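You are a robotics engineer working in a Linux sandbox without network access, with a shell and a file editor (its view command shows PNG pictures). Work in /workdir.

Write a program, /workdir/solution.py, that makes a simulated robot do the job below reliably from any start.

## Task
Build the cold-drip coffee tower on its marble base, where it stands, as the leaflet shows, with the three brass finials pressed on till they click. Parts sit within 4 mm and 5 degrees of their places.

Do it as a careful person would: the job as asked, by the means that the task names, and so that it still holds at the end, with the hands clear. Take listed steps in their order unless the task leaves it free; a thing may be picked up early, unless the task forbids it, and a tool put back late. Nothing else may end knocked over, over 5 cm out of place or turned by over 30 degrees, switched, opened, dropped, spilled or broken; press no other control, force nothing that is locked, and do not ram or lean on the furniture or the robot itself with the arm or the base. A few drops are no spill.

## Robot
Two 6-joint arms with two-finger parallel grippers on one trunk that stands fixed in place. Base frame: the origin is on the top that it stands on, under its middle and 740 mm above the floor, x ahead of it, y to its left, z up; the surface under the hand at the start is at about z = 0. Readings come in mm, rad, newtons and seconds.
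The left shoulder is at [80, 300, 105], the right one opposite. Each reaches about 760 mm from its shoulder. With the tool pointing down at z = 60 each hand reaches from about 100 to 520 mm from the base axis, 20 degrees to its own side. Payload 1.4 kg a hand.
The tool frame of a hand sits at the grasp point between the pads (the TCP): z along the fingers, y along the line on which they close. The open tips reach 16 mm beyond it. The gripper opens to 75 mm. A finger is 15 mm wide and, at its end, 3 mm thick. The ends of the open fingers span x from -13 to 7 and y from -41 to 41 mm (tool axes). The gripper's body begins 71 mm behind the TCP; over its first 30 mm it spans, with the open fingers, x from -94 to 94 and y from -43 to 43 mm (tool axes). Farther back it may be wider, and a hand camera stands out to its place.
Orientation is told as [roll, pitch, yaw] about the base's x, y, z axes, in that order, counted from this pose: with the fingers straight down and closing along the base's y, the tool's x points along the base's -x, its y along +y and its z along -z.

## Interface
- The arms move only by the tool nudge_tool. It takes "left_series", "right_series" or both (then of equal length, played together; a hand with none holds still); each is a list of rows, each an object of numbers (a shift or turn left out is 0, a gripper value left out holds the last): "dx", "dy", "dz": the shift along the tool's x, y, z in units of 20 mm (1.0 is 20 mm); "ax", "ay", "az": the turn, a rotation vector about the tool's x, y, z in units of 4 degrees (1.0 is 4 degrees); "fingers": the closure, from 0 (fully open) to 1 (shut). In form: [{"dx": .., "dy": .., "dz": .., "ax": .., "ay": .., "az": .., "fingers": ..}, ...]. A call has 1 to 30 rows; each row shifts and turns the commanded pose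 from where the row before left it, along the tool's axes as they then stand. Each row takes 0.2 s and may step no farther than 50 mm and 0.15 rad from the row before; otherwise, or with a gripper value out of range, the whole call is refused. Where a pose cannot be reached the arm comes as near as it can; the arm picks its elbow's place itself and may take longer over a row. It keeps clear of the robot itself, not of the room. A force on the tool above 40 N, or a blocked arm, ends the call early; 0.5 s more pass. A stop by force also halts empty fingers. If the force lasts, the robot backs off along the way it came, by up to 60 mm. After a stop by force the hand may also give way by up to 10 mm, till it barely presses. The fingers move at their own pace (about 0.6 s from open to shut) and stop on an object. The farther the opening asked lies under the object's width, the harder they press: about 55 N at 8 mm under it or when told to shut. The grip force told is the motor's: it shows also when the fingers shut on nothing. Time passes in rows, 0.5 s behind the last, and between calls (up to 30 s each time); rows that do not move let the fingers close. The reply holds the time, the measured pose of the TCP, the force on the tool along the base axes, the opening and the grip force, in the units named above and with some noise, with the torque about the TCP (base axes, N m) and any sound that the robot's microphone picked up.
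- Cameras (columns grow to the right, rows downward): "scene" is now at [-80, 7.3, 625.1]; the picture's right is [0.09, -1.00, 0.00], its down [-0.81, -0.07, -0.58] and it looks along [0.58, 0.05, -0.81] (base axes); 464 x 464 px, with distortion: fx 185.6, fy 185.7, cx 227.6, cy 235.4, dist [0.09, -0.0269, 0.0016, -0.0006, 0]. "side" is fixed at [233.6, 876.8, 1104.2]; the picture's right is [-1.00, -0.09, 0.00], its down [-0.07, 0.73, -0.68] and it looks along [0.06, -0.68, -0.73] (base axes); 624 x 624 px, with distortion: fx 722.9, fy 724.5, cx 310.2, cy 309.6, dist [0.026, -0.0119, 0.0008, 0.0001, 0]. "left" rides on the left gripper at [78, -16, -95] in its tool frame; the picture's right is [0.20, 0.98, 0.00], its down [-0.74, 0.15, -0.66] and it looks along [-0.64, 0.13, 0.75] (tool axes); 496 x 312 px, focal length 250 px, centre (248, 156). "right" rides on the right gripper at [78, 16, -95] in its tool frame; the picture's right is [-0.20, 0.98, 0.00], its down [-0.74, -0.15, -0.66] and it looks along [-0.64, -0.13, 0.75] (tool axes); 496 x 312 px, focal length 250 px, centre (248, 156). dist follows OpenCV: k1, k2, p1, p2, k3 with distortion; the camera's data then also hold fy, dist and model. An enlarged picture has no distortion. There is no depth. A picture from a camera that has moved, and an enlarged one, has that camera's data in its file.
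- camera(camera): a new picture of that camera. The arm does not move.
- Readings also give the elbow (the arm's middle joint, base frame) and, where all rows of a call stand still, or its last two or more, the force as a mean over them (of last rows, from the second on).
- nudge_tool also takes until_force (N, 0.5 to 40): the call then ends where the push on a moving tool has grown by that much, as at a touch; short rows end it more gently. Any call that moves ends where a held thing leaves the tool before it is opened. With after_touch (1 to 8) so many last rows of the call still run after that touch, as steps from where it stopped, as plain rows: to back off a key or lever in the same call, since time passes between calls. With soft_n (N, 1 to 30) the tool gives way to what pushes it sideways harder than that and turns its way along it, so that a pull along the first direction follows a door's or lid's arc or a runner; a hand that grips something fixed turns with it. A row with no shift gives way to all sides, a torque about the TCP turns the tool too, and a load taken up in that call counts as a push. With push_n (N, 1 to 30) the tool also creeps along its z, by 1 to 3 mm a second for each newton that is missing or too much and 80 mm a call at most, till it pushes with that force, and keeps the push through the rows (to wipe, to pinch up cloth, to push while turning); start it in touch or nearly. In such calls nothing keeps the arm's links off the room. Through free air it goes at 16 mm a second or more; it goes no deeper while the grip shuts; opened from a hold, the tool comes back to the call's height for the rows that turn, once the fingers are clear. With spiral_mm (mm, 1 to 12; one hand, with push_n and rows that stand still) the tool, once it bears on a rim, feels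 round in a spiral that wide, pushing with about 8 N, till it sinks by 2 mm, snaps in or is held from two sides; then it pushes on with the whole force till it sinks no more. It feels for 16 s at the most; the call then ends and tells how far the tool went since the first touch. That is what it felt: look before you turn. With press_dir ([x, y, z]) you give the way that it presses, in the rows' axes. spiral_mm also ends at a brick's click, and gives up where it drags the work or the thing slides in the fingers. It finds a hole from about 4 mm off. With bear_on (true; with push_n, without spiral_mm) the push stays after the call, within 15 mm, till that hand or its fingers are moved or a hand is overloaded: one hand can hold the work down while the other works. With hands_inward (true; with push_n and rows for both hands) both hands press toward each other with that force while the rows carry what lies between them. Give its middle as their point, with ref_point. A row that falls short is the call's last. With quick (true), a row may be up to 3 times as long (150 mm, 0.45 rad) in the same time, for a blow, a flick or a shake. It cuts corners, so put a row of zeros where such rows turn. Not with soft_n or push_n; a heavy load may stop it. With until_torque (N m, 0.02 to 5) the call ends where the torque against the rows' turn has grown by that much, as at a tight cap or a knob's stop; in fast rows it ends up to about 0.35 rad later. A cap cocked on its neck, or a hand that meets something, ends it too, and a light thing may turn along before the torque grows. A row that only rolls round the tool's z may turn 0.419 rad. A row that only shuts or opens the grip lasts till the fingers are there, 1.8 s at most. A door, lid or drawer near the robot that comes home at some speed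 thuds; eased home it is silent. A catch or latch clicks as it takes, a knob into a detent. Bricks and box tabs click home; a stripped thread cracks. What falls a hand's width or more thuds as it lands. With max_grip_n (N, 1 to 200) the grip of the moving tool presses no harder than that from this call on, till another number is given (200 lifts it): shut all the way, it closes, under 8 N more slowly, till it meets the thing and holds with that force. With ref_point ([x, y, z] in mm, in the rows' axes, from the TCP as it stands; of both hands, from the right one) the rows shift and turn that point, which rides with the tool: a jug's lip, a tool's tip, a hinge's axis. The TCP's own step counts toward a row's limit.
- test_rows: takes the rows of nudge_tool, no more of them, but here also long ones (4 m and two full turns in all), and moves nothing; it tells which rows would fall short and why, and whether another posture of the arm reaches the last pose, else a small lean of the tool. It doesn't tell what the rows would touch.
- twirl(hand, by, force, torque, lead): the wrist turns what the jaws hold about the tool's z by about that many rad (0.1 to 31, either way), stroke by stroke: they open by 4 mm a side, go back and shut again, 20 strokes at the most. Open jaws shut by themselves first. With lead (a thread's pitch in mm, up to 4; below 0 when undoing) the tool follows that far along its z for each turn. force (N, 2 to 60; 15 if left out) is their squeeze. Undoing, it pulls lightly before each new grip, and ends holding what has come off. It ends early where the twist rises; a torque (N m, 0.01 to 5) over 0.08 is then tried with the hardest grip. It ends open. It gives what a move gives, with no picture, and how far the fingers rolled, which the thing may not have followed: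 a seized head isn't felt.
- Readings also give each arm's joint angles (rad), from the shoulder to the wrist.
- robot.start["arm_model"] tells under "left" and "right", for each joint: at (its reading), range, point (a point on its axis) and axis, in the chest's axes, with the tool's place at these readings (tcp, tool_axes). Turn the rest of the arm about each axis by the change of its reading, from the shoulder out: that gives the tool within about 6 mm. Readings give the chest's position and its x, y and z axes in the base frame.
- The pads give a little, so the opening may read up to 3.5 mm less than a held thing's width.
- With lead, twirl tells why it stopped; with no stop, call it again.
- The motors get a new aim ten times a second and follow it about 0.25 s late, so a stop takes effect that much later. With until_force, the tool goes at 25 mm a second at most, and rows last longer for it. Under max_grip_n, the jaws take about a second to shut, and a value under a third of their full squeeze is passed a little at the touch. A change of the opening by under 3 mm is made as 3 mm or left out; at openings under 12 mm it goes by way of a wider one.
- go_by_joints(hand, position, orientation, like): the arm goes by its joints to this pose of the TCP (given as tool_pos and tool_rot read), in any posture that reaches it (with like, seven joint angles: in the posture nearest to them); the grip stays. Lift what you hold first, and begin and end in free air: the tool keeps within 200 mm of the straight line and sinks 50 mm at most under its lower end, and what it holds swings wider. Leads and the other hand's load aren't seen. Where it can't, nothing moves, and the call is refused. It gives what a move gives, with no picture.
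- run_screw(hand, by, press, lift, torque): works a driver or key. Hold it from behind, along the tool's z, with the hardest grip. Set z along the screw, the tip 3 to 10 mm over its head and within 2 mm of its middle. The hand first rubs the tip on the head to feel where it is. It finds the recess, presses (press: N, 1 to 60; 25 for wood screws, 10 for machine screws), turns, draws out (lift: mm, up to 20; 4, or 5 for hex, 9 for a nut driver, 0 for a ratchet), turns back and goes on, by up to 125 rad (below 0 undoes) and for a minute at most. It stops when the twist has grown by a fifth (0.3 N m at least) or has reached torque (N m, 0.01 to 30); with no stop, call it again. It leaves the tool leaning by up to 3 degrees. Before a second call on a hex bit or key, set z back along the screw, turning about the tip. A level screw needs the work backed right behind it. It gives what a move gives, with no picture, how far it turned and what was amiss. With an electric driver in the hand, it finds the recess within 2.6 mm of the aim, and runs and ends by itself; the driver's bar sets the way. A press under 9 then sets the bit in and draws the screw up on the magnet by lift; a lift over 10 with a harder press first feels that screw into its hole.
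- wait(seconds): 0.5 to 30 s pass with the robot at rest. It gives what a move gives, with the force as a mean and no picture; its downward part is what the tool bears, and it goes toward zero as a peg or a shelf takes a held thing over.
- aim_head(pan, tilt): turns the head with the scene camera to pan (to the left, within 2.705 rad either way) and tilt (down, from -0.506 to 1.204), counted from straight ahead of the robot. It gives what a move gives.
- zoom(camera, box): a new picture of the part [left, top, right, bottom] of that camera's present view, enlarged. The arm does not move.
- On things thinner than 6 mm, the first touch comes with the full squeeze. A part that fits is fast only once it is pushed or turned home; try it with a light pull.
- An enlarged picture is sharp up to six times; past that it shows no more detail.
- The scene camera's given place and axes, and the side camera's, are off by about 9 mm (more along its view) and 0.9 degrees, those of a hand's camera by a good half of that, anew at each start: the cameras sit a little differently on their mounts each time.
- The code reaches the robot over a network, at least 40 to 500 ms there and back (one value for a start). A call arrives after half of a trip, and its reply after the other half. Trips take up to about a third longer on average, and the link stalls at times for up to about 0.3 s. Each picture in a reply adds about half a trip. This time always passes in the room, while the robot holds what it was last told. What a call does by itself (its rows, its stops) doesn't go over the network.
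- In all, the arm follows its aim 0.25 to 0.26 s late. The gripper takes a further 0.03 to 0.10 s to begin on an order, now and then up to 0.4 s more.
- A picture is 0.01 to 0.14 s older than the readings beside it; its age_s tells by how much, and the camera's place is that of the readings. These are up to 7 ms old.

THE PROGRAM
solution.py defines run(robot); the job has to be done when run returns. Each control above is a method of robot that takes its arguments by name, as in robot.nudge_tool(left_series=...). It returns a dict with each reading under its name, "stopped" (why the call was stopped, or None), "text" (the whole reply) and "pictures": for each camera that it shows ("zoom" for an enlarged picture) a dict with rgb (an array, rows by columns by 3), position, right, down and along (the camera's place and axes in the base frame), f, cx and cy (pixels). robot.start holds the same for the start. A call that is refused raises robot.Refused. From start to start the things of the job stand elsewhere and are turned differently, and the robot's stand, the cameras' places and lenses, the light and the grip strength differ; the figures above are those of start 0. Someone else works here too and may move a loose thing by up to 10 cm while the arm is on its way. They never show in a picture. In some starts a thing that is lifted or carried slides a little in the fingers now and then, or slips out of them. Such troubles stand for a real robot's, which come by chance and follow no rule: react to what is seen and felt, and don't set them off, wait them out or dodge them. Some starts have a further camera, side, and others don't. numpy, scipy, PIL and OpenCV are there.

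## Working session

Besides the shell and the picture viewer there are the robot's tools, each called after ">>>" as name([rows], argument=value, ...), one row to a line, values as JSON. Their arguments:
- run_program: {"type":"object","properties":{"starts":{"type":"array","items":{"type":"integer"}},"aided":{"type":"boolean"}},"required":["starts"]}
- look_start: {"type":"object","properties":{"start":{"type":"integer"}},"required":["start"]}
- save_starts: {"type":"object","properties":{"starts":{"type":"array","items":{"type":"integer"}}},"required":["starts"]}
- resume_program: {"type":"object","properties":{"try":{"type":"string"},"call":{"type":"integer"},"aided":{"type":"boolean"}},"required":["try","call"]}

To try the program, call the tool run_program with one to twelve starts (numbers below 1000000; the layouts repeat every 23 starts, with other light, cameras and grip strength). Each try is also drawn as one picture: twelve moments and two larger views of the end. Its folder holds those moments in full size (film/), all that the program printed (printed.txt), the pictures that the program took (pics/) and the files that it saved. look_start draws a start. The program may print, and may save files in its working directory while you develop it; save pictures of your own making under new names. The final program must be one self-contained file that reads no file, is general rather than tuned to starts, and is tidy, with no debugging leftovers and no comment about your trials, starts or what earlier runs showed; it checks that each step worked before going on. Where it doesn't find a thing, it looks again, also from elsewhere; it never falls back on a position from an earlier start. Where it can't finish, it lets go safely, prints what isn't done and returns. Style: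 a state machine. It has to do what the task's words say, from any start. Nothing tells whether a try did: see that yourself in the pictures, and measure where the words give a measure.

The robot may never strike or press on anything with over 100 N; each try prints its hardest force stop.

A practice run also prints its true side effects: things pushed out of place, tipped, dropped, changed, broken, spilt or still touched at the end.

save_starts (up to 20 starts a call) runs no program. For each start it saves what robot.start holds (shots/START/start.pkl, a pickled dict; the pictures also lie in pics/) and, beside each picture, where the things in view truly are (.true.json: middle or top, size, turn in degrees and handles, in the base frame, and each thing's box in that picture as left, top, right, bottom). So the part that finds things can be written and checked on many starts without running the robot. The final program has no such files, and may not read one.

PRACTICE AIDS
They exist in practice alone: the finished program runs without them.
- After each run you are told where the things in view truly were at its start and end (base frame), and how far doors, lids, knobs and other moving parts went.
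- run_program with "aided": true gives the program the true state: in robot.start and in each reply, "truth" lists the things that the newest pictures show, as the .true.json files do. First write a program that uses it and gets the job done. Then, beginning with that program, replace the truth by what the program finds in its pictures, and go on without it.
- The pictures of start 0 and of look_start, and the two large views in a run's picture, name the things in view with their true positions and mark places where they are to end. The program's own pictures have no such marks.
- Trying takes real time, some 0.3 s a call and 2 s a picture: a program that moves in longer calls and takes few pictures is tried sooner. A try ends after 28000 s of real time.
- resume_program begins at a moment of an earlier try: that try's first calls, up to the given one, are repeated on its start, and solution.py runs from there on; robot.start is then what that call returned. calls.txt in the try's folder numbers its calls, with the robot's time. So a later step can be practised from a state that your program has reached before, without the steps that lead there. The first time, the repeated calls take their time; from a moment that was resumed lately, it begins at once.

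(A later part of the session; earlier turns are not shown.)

View /workdir/v/m1.png

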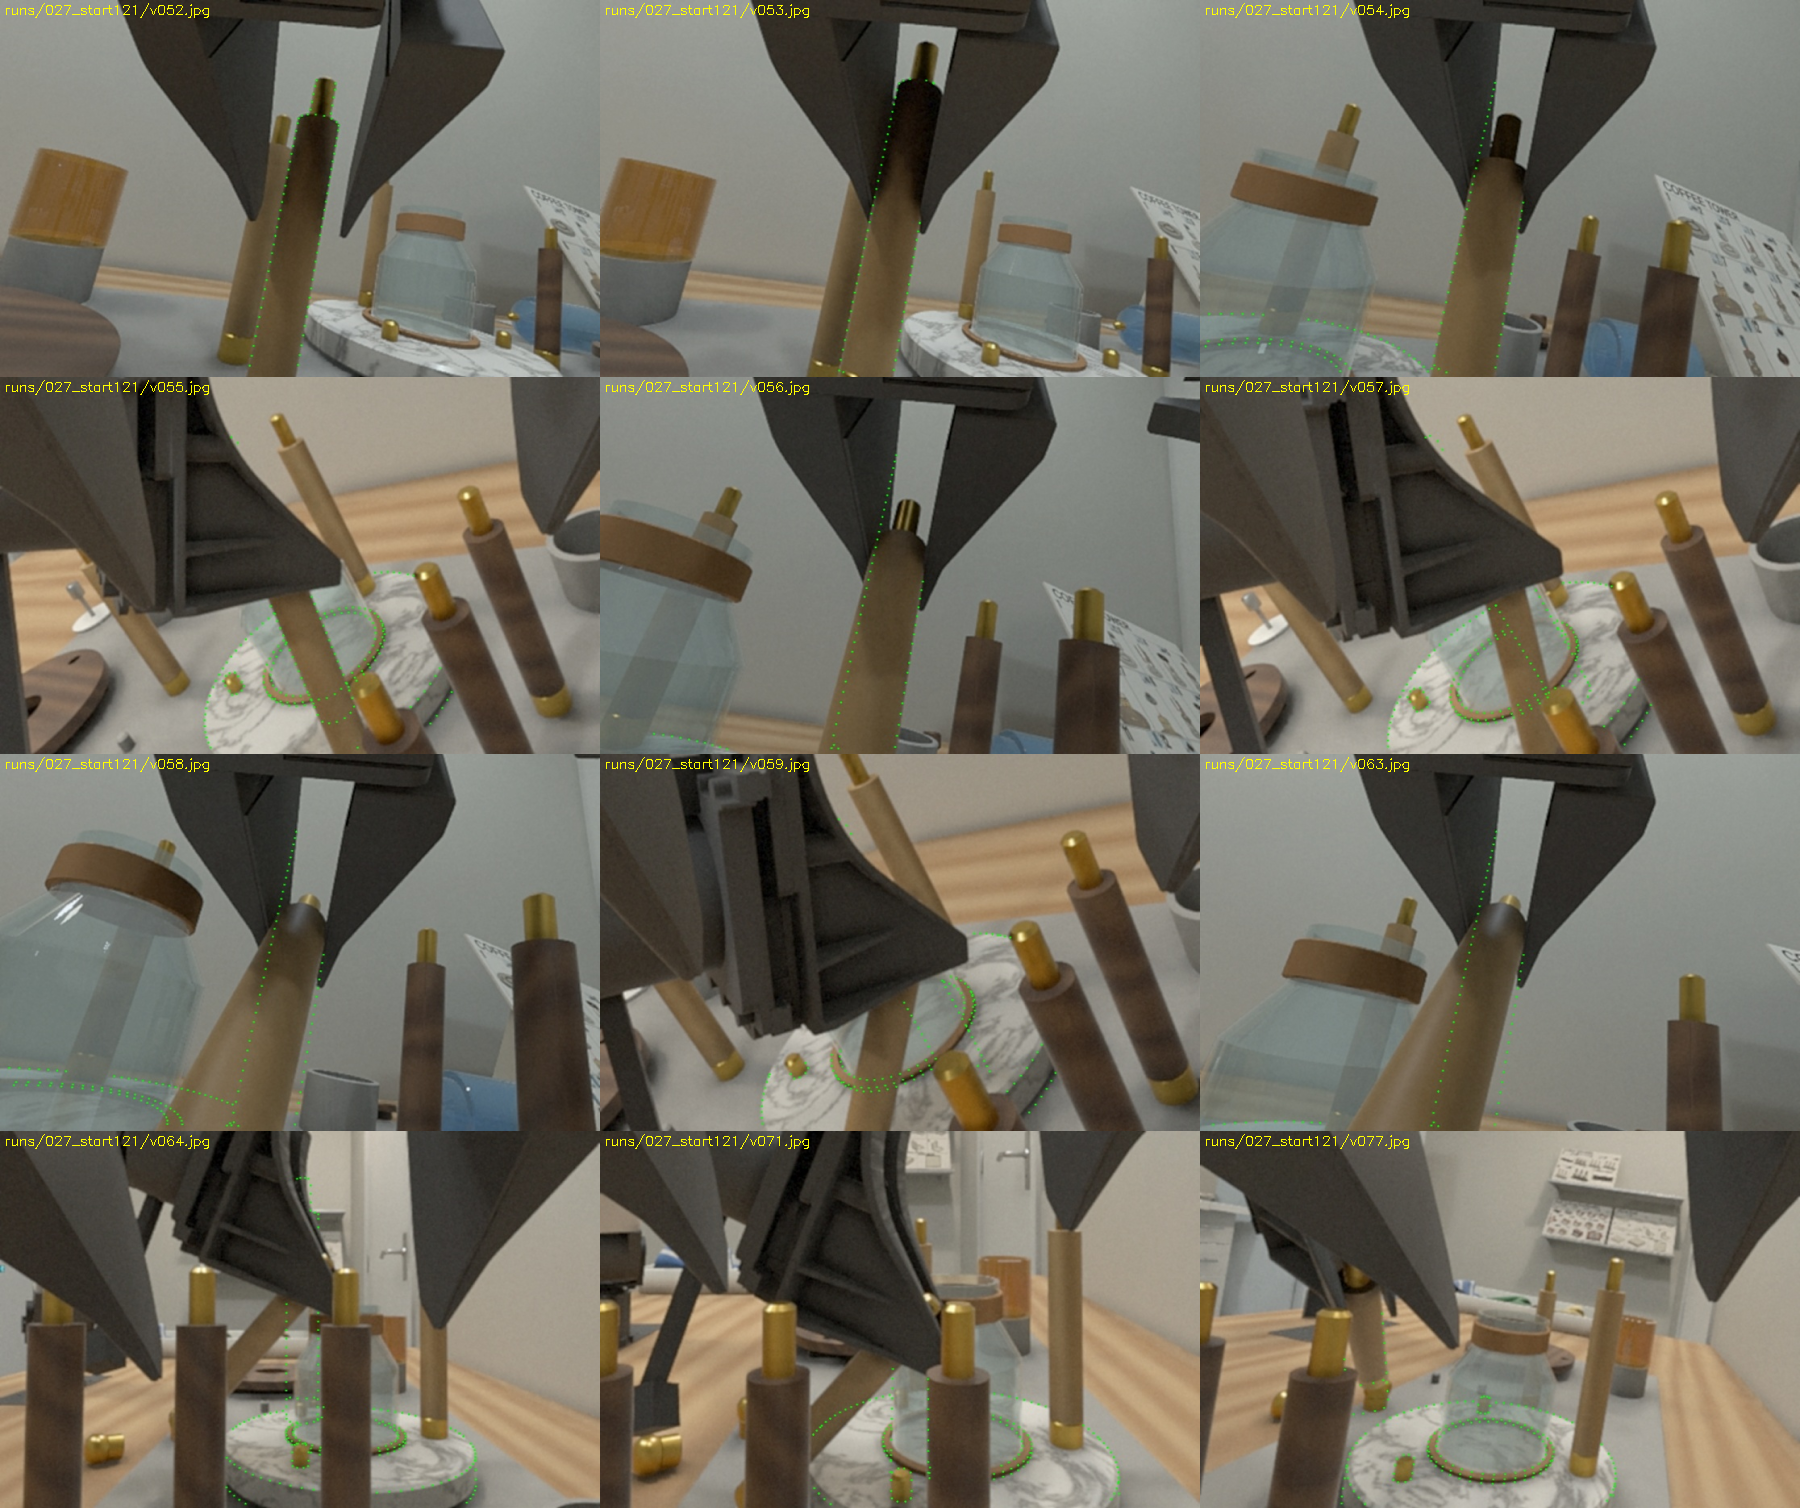

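```bash
cd /workdir && wc -l src/*.py && cat build.sh
```

```text
   127 src/a_geometry.py
   255 src/b_shapes.py
   197 src/c_arm.py
   178 src/d_view.py
   238 src/e_world.py
   176 src/g_paths.py
   202 src/gs_search.py
   148 src/h_hands.py
   223 src/i_grasps.py
   146 src/j_eyes.py
   466 src/k_job.py
  2356 total
#!/bin/bash
# build.sh dev [state.pkl] [exp.py] | final
cd /workdir
if [ "$1" = dev ]; then (cat src/*.py dbg.py $3; echo "RESUME = '$2'") > solution.py
else cat src/*.py | grep -v '#dbg$' > solution.py; fi
python -c "import ast;ast.parse(open('/workdir/solution.py').read())"; wc -l solution.py
```

```bash
cd /workdir && cat src/k_job.py
```

```text
# --------------------------------------------------------------------------------------------------------- job

MOST_SETBACKS = 10
ABSENT = 0.48
GIVE_PER_NEWTON = 0.35
SLIP = spread(4.5, 7 * DEG, 10)
NUDGE = spread(6, 6 * DEG, 3)
AWKWARD = 4
# Pushes and radii with which a part that catches is rocked: a firm push draws it into a mouth that it has found,
# and under a light one it slides over the rim till it finds that mouth.
ROCKING = ((2.5, 3), (0.75, 6), (1.5, 9), (3, 3.5), (4.5, 4), (6, 5))


@dataclass(eq=False)
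class Step:
    """A step of the leaflet: a part of this kind goes to this point of the parts that the carrying steps placed.

    plan is the one that has placed the part, and misses counts the last pictures that did not show it there.
    """
    name: str
    kind: Kind
    carriers: list
    point: tuple
    part: Body = None
    plan: Plan = None
    misses: int = 0
    setbacks: int = 0
    failed: list = field(default_factory=list)

    def seat(self):
        """The pose that the part is to have: level, and turned to the pins where several parts carry it."""
        points = np.array([apply(step.part.pose, np.array([self.point], float))[0] for step in self.carriers])
        spokes = (points - points.mean(0)) @ [1, 1j, 0]
        spin = np.angle(np.vdot(np.array(PINS) @ [1, 1j], spokes)) if len(points) > 1 else 0
        return pose(points.mean(0), turn(2, spin))

    def fits(self, part):
        """Whether a part sits well in this step's place."""
        seat = self.seat()
        return (norm(part.middle - along(seat, self.kind.height / 2)) < 3.2
                and angle_between(part.pose[:3, 2], UP) < 4 * DEG)

    def lapsed(self):
        """A carrying step whose part seems to have left its place since, or None."""
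        return next((step for step in self.carriers if step.plan and step.misses > 1), None)

    def below(self):
        """The steps that carry this one, and those that carry them."""
        return self.carriers + [step for carrier in self.carriers for step in carrier.below()]


def leaflet(base):
    """The steps in their order."""
    base = Step('base', BASE, [], (), base)
    carafe = Step('carafe', CARAFE, [base], (0, 0, BASE_TOP))
    long_posts = [Step(f'long post {i + 1}', LONG_POST, [base], (*pin, BASE_TOP)) for i, pin in enumerate(PINS)]
    lower = Step('lower shelf', SHELF, long_posts, (0, 0, LONG_POST.height - PIN_LENGTH))
    cup = Step('brew cup', CUP, [lower], (0, 0, SHELF_TOP - STEP))
    disc = Step('filter disc', FILTER, [cup], (0, 0, CUP.height - HANDLING[FILTER].depth))
    screen = Step('drip screen', SCREEN, [cup], (0, 0, CUP.height - HANDLING[SCREEN].depth))
    short_posts = [Step(f'short post {i + 1}', SHORT_POST, [below], (0, 0, LONG_POST.height - PIN_LENGTH + SHELF_TOP))
                   for i, below in enumerate(long_posts)]
    upper = Step('upper shelf', SHELF, short_posts, (0, 0, SHORT_POST.height - PIN_LENGTH))
    finials = [Step(f'finial {i + 1}', FINIAL, [below], (0, 0, SHORT_POST.height - PIN_LENGTH + SHELF_TOP))
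               for i, below in enumerate(short_posts)]
    tank = Step('water tank', TANK, [upper], (0, 0, SHELF_TOP - STEP))
    lid = Step('lid', LID, [tank], (0, 0, TANK.height - HANDLING[LID].depth))
    return [carafe, long_posts[0], long_posts[2], long_posts[1], lower, cup, disc, screen, *short_posts, upper,
            *finials, tank, lid]


class State(Enum):
    RISE = auto()
    SURVEY = auto()
    CHOOSE = auto()
    FIND = auto()
    REACH = auto()
    GRASP = auto()
    CARRY = auto()
    SEAT = auto()
    PRESS = auto()
    RELEASE = auto()
    CHECK = auto()
    RECOVER = auto()
    LET_GO = auto()
    WITHDRAW = auto()
    END = auto()


GIVING_UP = {State.LET_GO: State.WITHDRAW, State.WITHDRAW: State.END}


class Job:
    """The state machine. Each state is the method of that name and returns the next; a setback leads to RECOVER."""

    def __init__(self, robot):
        self.robot, self.world = robot, World(robot.start)
        self.hands = Hands(robot, self.world)
        self.eyes = Eyes(self.hands)
        self.step = Step('survey', None, [], ())
        self.steps, self.plan, self.fit = [], None, None
        self.empty_sag = self.laden_sag = None

    def run(self, state=State.RISE):
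        while state is not State.END:
            dbg_state(self, state)  #dbg
            try:
                state = getattr(self, state.name.lower())()
            except (Setback, self.robot.Refused) as setback:
                print(f'{self.step.name}: {setback}')
                dbg('SETBACK', self.step.name, setback)  #dbg
                self.step.setbacks += 1
                state = State.RECOVER if self.step.setbacks < 2 * MOST_SETBACKS else GIVING_UP.get(state, State.LET_GO)
        undone = [step.name for step in self.steps if not step.part] if self.steps else ['the whole tower']
        print('Not done: ' + ', '.join(undone) if undone else 'The tower is built.')

    @property
    def handling(self):
        return HANDLING[self.step.kind] if self.plan.rest is None else putting_by(self.step.kind)

    def goal(self):
        return self.step.seat() if self.plan.rest is None else self.plan.rest

    def target(self, height):
        """The tool's pose that has the part so high over its goal."""
        return shifted(self.goal() @ self.fit, height * UP) @ inverse(self.plan.part.local)

    def offset(self):
        return between(self.goal() @ self.fit, self.plan.part.pose)

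    def loose_parts(self):
        placed = [step.part for step in self.steps]
        return [thing for thing in self.world.things if thing.kind in KIT and thing not in placed]

    def landmarks(self):
        """The things that show where the goal is, the one that bears the part first."""
        if self.plan.rest is not None:
            return [self.world.mat]
        steps = self.step.below() + [step for step in self.steps if step.kind is SHELF and step.part]
        parts = [step.part for step in steps if along(step.part.pose, step.kind.height)[2] > self.goal()[2, 3] - 125]
        return list(dict.fromkeys(parts))

    def watch(self, leeway, own=True):
        """Measures the part and its goal with the cameras of both arms. Returns the part's support in each view."""
        arm, part = self.plan.arm, self.plan.part
        things, frame = self.landmarks() + [part], frame_round(part.kind, [part.pose, self.goal()], 25)
        cameras = [(arm, None)] * own + [(self.world.other(arm), frame)]
        looks = [self.eyes.look(camera, things, points, {part: leeway}) for camera, points in cameras]
        dbg('   offset', dbg_twist(self.goal() @ self.fit, part.pose), 'F', arm.force, 'doubt %.2f' % self.world.doubt(part, things[0]))  #dbg
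        for step in self.step.carriers:
            for support in (look[step.part] for look in looks if step.part in look):
                step.misses = step.misses + 1 if support < ABSENT else 0
        surroundings = [support for look in looks for thing, support in look.items() if thing is not part]
        if self.plan.rest is None and self.step.lapsed() or len(surroundings) > 1 and np.mean(surroundings) < ABSENT:
            raise Setback('what is to bear the part is not as it was')
        return [look[part] for look in looks if part in look]

    def post_observer(self, height):
        """Takes the idle arm's camera to a new view of the spot so high over the goal."""
        arm, part = self.plan.arm, self.plan.part
        return self.eyes.aim(self.world.other(arm), self.goal()[:3, 3] + height * UP, max(2 * part.kind.radius, 40),
                             200, 35 * DEG, [arm.camera.pose[:3, 3]], [part])

    def confirm(self, test, leeway):
        """Like watch, but from two more sides if the part shows badly or fails the test."""
        supports = self.watch(leeway)
        for _ in range(2):
            if max(supports, default=0) >= self.world.LEAST_SUPPORT and test():
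                break
            self.world.loosen(self.plan.part, leeway / 9)
            if self.post_observer(self.plan.part.kind.height / 2):
                supports += self.watch(leeway, own=False)
        return supports

    def rise(self):
        """Lifts the hands from among the parts."""
        for arm in self.world.arms:
            self.hands.set_fingers(arm, 30)
            if not self.hands.slide(arm, arm.foot @ pose((325, 0, 235), turn(1, -33 * DEG) @ DOWNWARD), 14):
                raise Setback(f'the {arm.side} hand was stopped as it rose')
        return State.SURVEY

    def survey(self):
        """Finds the base and the parts, and looks again from other sides while some are missing."""
        for _ in range(3):
            self.eyes.survey()
            if not self.eyes.missing():
                break
        self.steps = leaflet(self.world.base)
        return State.CHOOSE

    def choose(self):
        """Takes the next step of the leaflet and plans which arm takes which part, and how."""
        world, step = self.world, next((step for step in self.steps if not step.part), None)
        if step is None or step.setbacks >= MOST_SETBACKS:
            return State.WITHDRAW
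        if lapsed := step.lapsed():
            self.step, self.plan, lapsed.part, lapsed.misses = lapsed, lapsed.plan, None, 0
            return State.CHECK
        self.step, self.plan = step, None
        parts = [thing for thing in self.loose_parts() if thing.kind is step.kind]
        if world.uncharted or not parts or not all(thing.sure for thing in world.things):
            return State.FIND
        leaning = [part for part in parts if 5 * DEG < angle_between(part.pose[:3, 2], UP) < 30 * DEG]
        self.plan = (leaning and plan_move(world, leaning, step.seat(), step.failed)
                     or plan_move(world, parts, step.seat(), step.failed))
        if not self.plan or self.plan.cost > AWKWARD:
            self.plan = cheapest([self.plan] + [plan_detour(world, part, step.seat(), step.failed) for part in parts])
        if not self.plan:
            for part in parts:
                part.sure = False
            raise Setback('no grasp serves')
        dbg(step.name, self.plan.arm.side, 'cost', round(self.plan.cost, 1), 'slant', round(math.atan2(-self.plan.grasp[2, 0], -self.plan.grasp[2, 2]) / DEG), 'from', self.plan.part.middle.round(), self.plan.part.pose[:3, 2], 'rest', self.plan.rest is not None and self.plan.rest[:3, 2:].T)  #dbg
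        return State.REACH

    def find(self):
        """Looks for a lost part round its last place, at a doubtful one closely, or else over the whole table."""
        world = self.world
        doubtful = [thing for thing in world.things if not thing.sure]
        if world.uncharted:
            self.step.setbacks += 1
            self.eyes.search_round(world.uncharted[-1])
            world.uncharted.pop()
            if self.eyes.missing() and not world.uncharted:
                self.eyes.survey()
        elif doubtful:
            self.eyes.inspect(doubtful[0])
        else:
            self.step.setbacks += 2
            self.eyes.survey()
        return State.CHOOSE

    def reach(self):
        """Brings the open hand up to the part, and sees that it and its neighbours are still there."""
        world, arm, part = self.world, self.plan.arm, self.plan.part
        opening, expected = HANDLING[part.kind].opening, part.pose
        self.hands.park(world.other(arm))
        self.hands.set_fingers(arm, min(opening, arm.opening))
        self.hands.go(arm, arm.joints(stand_off(world, arm, part.pose @ self.plan.grasp, opening)))
        world.loosen(part, spread(2, 1 * DEG, 0.5))
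        near = [thing for thing in world.things if norm(thing.middle - part.middle) < 110 + thing.kind.radius]
        supports = self.eyes.look(arm, list(dict.fromkeys(near + self.loose_parts())), leeway={part: NUDGE})
        for thing in self.loose_parts():
            thing.sure = supports.get(thing, 1) >= ABSENT
        if supports.get(part, 1) < ABSENT:
            world.lose(part)
            raise Setback('the part is not where it was')
        if supports.get(part, 1) < world.LEAST_SUPPORT:
            part.sure = False
            raise Setback('the part does not lie as it did')
        if norm(between(expected, part.pose)[3:]) > 15 * DEG:
            raise Setback('the part is turned otherwise than it seemed')
        self.hands.set_fingers(arm, opening)
        return State.GRASP

    def grasp(self):
        """Closes in on the part, grips it, lifts it and measures how it sits in the hand."""
        world, hands, arm, part = self.world, self.hands, self.plan.arm, self.plan.part
        handling, tool = HANDLING[part.kind], part.pose @ self.plan.grasp
        start = stand_off(world, arm, tool, arm.opening)
        hands.steer(arm, start, 3, 2)
        hands.steer(arm, twist(start, 0.6 * between(start, tool)), 1, 1)
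        if self.eyes.look(arm, [part]).get(part, 1) < ABSENT:
            part.sure = False
            hands.slide(arm, start)
            raise Setback('the part is not between the fingers')
        hands.steer(arm, part.pose @ self.plan.grasp, 1, 3, 6)
        hands.set_fingers(arm, 0, max_grip_n=handling.squeeze)
        dbg('   gap', arm.opening, 'for', handling.width)  #dbg
        if not handling.holds(arm.opening):
            part.sure = False
            hands.set_fingers(arm, handling.opening)
            hands.slide(arm, start)
            raise Setback('the fingers have missed the part')
        local = inverse(arm.tool()) @ part.pose
        world.put(part, shifted(local, [0, -(local @ self.plan.grasp)[1, 3], 0]), spread(1.5, 2 * DEG), holder=arm)
        arm.held = part
        self.empty_sag = self.laden_sag = arm.sag
        hands.steer(arm, shifted(arm.tool(), handling.rise * UP), 2.5, 3, 6)
        self.laden_sag = arm.sag
        self.eyes.look(arm, [part], leeway={part: SLIP})
        dbg('   in hand', dbg_twist(inverse(self.plan.grasp), part.local), 'gap', arm.opening)  #dbg
        return State.CARRY

    def carry(self):
        """Brings the part over its goal, and has the idle arm look on until both are known well."""
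        world, arm, part = self.world, self.plan.arm, self.plan.part
        cost, self.fit = plan_placing(world, arm, self.goal(), self.handling)
        if np.isinf(cost):
            self.put_by()
            return State.CARRY
        self.hands.park(world.other(arm))
        self.hands.go(arm, arm.joints(self.target(self.handling.depth + HOVER)))
        world.loosen(part, spread(1, 1.5 * DEG))
        self.eyes.look(arm, self.landmarks() + [part], leeway={part: SLIP})
        for _ in range(3 if self.plan.rest is None else 0):
            if self.post_observer(self.handling.depth + HOVER):
                supports = self.watch(SLIP, own=False)
                if max(supports, default=0) >= world.LEAST_SUPPORT and world.doubt(part, self.landmarks()[0]) < 0.9:
                    break
        return State.SEAT

    def put_by(self):
        """Changes the plan so that the part in the hand is set down for a new grasp."""
        plan = plan_putting_by(self.world, self.plan, self.step.seat())
        if not plan:
            raise Setback('the part cannot be set down as it is held')
        self.plan = plan

    def seat(self):
        """Lowers the part into its seat; where it catches, it is rocked under a light push."""
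        hands, arm, handling = self.hands, self.plan.arm, self.handling
        hands.steer(arm, self.target(handling.depth + 6), 1, 2)
        self.watch(SLIP)
        hands.steer(arm, self.target(handling.depth + 3), 0.6, 4)
        hands.heard = ''
        height = self.lower()
        if height > handling.fall + handling.proud:
            for push, radius in ROCKING:
                height = self.rock(height, push, radius)
                if height <= handling.fall + handling.proud:
                    break
            else:
                raise Setback('the part does not go into its place')
            hands.slide(arm, self.target(height), push=0.3, learn=0)
        self.world.strain(arm)

        def seated():
            offset = self.offset()
            return max(norm(offset[:2]), offset[2] - handling.fall) < handling.proud + 1

        self.confirm(seated, SLIP)
        if not seated():
            raise Setback('the part is not in its place')
        return State.PRESS if handling.press else State.RELEASE

    def lower(self):
        """Goes down, in short steps at the seat's mouth, till the part is home or stays behind. Returns its height."""
        arm, handling = self.plan.arm, self.handling
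        aim = height = self.offset()[2]
        while height > handling.fall + 0.8:
            stride, most_lag = (5, 3.5) if height > handling.depth - 4 else (12, 7)
            aim = min(aim, height) - min(stride, height - handling.fall + 3)
            if not self.hands.slide(arm, self.target(aim), 3, learn=0):
                raise Setback('the hand was stopped as it lowered the part')
            height = self.offset()[2]
            dbg('   aim %.1f' % aim, 'reads', dbg_twist(self.goal() @ self.fit, self.plan.part.pose), 'F', arm.force)  #dbg
            arm.learn_sag(arm.joints(self.target(height)), 0.3)
            if height - aim > most_lag:
                break
        return height

    def rock(self, height, push, radius):
        """Circles the part under a push for as long as it sinks, narrowly once it is in. Returns its height."""
        arm, a = self.plan.arm, np.arange(22) * math.pi / 3
        circles = np.sin(a / 7)[:, None] * np.c_[np.cos(a), np.sin(a), 0 * a]
        before = np.inf
        while self.handling.fall + 0.8 < height < before - 1.5:
            radius = radius if height > self.handling.depth - 2 else 2 + push / 2
            way = arm.joints(shifted(self.target(height), radius * circles))
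            if not self.hands.follow(arm, way, push=push, learn=0):
                raise Setback('the hand was stopped as it rocked the part')
            before, height = height, self.offset()[2] + GIVE_PER_NEWTON * push
            dbg('   push', push, 'reads', dbg_twist(self.goal() @ self.fit, self.plan.part.pose), 'F', arm.force)  #dbg
        return height

    def press(self):
        """Pushes a finial straight down in short pulses, harder each time, until it is heard to click."""
        arm = self.plan.arm
        for rows, force in enumerate(np.linspace(19, self.handling.press, 3), 2):
            q = arm.joints(self.target(self.offset()[2]))
            forces = np.r_[4, 8, 10, np.full(rows, force), 10, 5, 2]
            self.hands.play(arm, arm.displaced(q + forces[:, None] * arm.lead_per_newton(q), arm.sag))
            dbg('   press', force, self.hands.heard, 'reads', dbg_twist(self.goal() @ self.fit, self.plan.part.pose), 'F', arm.force)  #dbg
            if 'snap' in self.hands.heard:
                self.step.part = self.plan.part
                return State.RELEASE
        raise Setback('the finial does not click')

    def release(self):
        """Takes the strain off the arm, opens the fingers and backs off."""
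        world, arm, part = self.world, self.plan.arm, self.plan.part
        arm.sag = self.empty_sag
        self.hands.slide(arm, self.target(self.offset()[2] - 1), learn=0)
        self.hands.set_fingers(arm, self.handling.opening)
        arm.held = None
        settled = self.goal() @ pose(R=self.fit[:3, :3] @ alignment(UP, self.fit[2, :3]))
        world.put(part, settled, spread(1.5, 1.5 * DEG, 3, 0.5 * DEG), anchor=self.landmarks()[0])
        world.strain(arm)
        if not self.hands.slide(arm, stand_off(world, arm, arm.tool(), arm.opening), 6):
            raise Setback('the hand was stopped as it left the part')
        return State.CHECK

    def check(self):
        """Sees whether the part sits in its place; if not, it counts as a loose part again."""
        part = self.plan.part
        if self.plan.rest is not None:
            part.sure = max(self.watch(NUDGE), default=0) > 0.72
            self.step.setbacks += 1
            return State.CHOOSE
        supports = self.confirm(lambda: self.step.fits(part), NUDGE)
        if not self.step.part:
            if max(supports, default=1) < ABSENT:
                self.world.lose(part)
                raise Setback('the part has not stayed in its place')
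            if not self.step.fits(part):
                raise Setback('the part sits askew')
        self.step.part, self.step.plan = part, self.plan
        self.eyes.aims.clear()
        return State.CHOOSE

    def recover(self):
        """After a setback: a part that is still in the hand is lifted clear and tried again, or put by."""
        if not self.steps:
            return State.SURVEY if self.step.setbacks < MOST_SETBACKS else State.WITHDRAW
        if not self.plan:
            return State.CHOOSE
        world, arm, part = self.world, self.plan.arm, self.plan.part
        self.step.failed.append(self.plan)
        if not arm.held:
            return State.CHOOSE
        self.hands.call('wait', seconds=1)
        if arm.opening < 3:
            print(f'{self.step.name}: the part has slipped out of the fingers')
            arm.held, arm.sag = None, self.empty_sag
            world.lose(part)
            return State.CHOOSE
        arm.sag = self.laden_sag
        world.strain(arm)
        world.loosen(part, SLIP / 4)
        self.hands.slide(arm, shifted(arm.tool(), self.clearing_lift() * UP), 5, learn=0)
        self.eyes.look(arm, [part], leeway={part: SLIP})
        if self.step.setbacks % 3 == 0 or self.step.setbacks >= MOST_SETBACKS or self.step.lapsed():
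            self.put_by()
        return State.CARRY

    def clearing_lift(self):
        """How far the part in the hand has to rise to be clear of its goal."""
        rise = self.handling.depth + HOVER - (self.plan.part.pose - self.goal())[2, 3]
        return max(rise, 8) if norm((self.plan.part.pose - self.goal())[:2, 3]) < 30 else 8

    def let_go(self):
        """Gives up: a part that is still in a hand is lowered till it touches something, and let go there."""
        for arm in self.world.arms:
            if arm.held:
                aim = arm.tool()
                while (arm.tool() - aim)[2, 3] < 12:
                    aim = shifted(aim, -10 * UP)
                    if not self.hands.slide(arm, aim, 4, learn=0):
                        break
                self.hands.slide(arm, arm.tool(), learn=0)
                self.hands.set_fingers(arm, HANDLING[arm.held.kind].opening)
                self.world.put(arm.held, arm.held.pose, NUDGE)
                arm.held, arm.sag = None, self.empty_sag
                self.hands.slide(arm, stand_off(self.world, arm, arm.tool(), arm.opening), 6)
        return State.WITHDRAW

    def withdraw(self):
        """Takes both hands clear of the tower."""
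        for arm in sorted(self.world.arms, key=lambda arm: bool(self.plan) and arm is self.plan.arm):
            self.hands.park(arm)
        return State.END


def run(robot):
    Job(robot).run()
```

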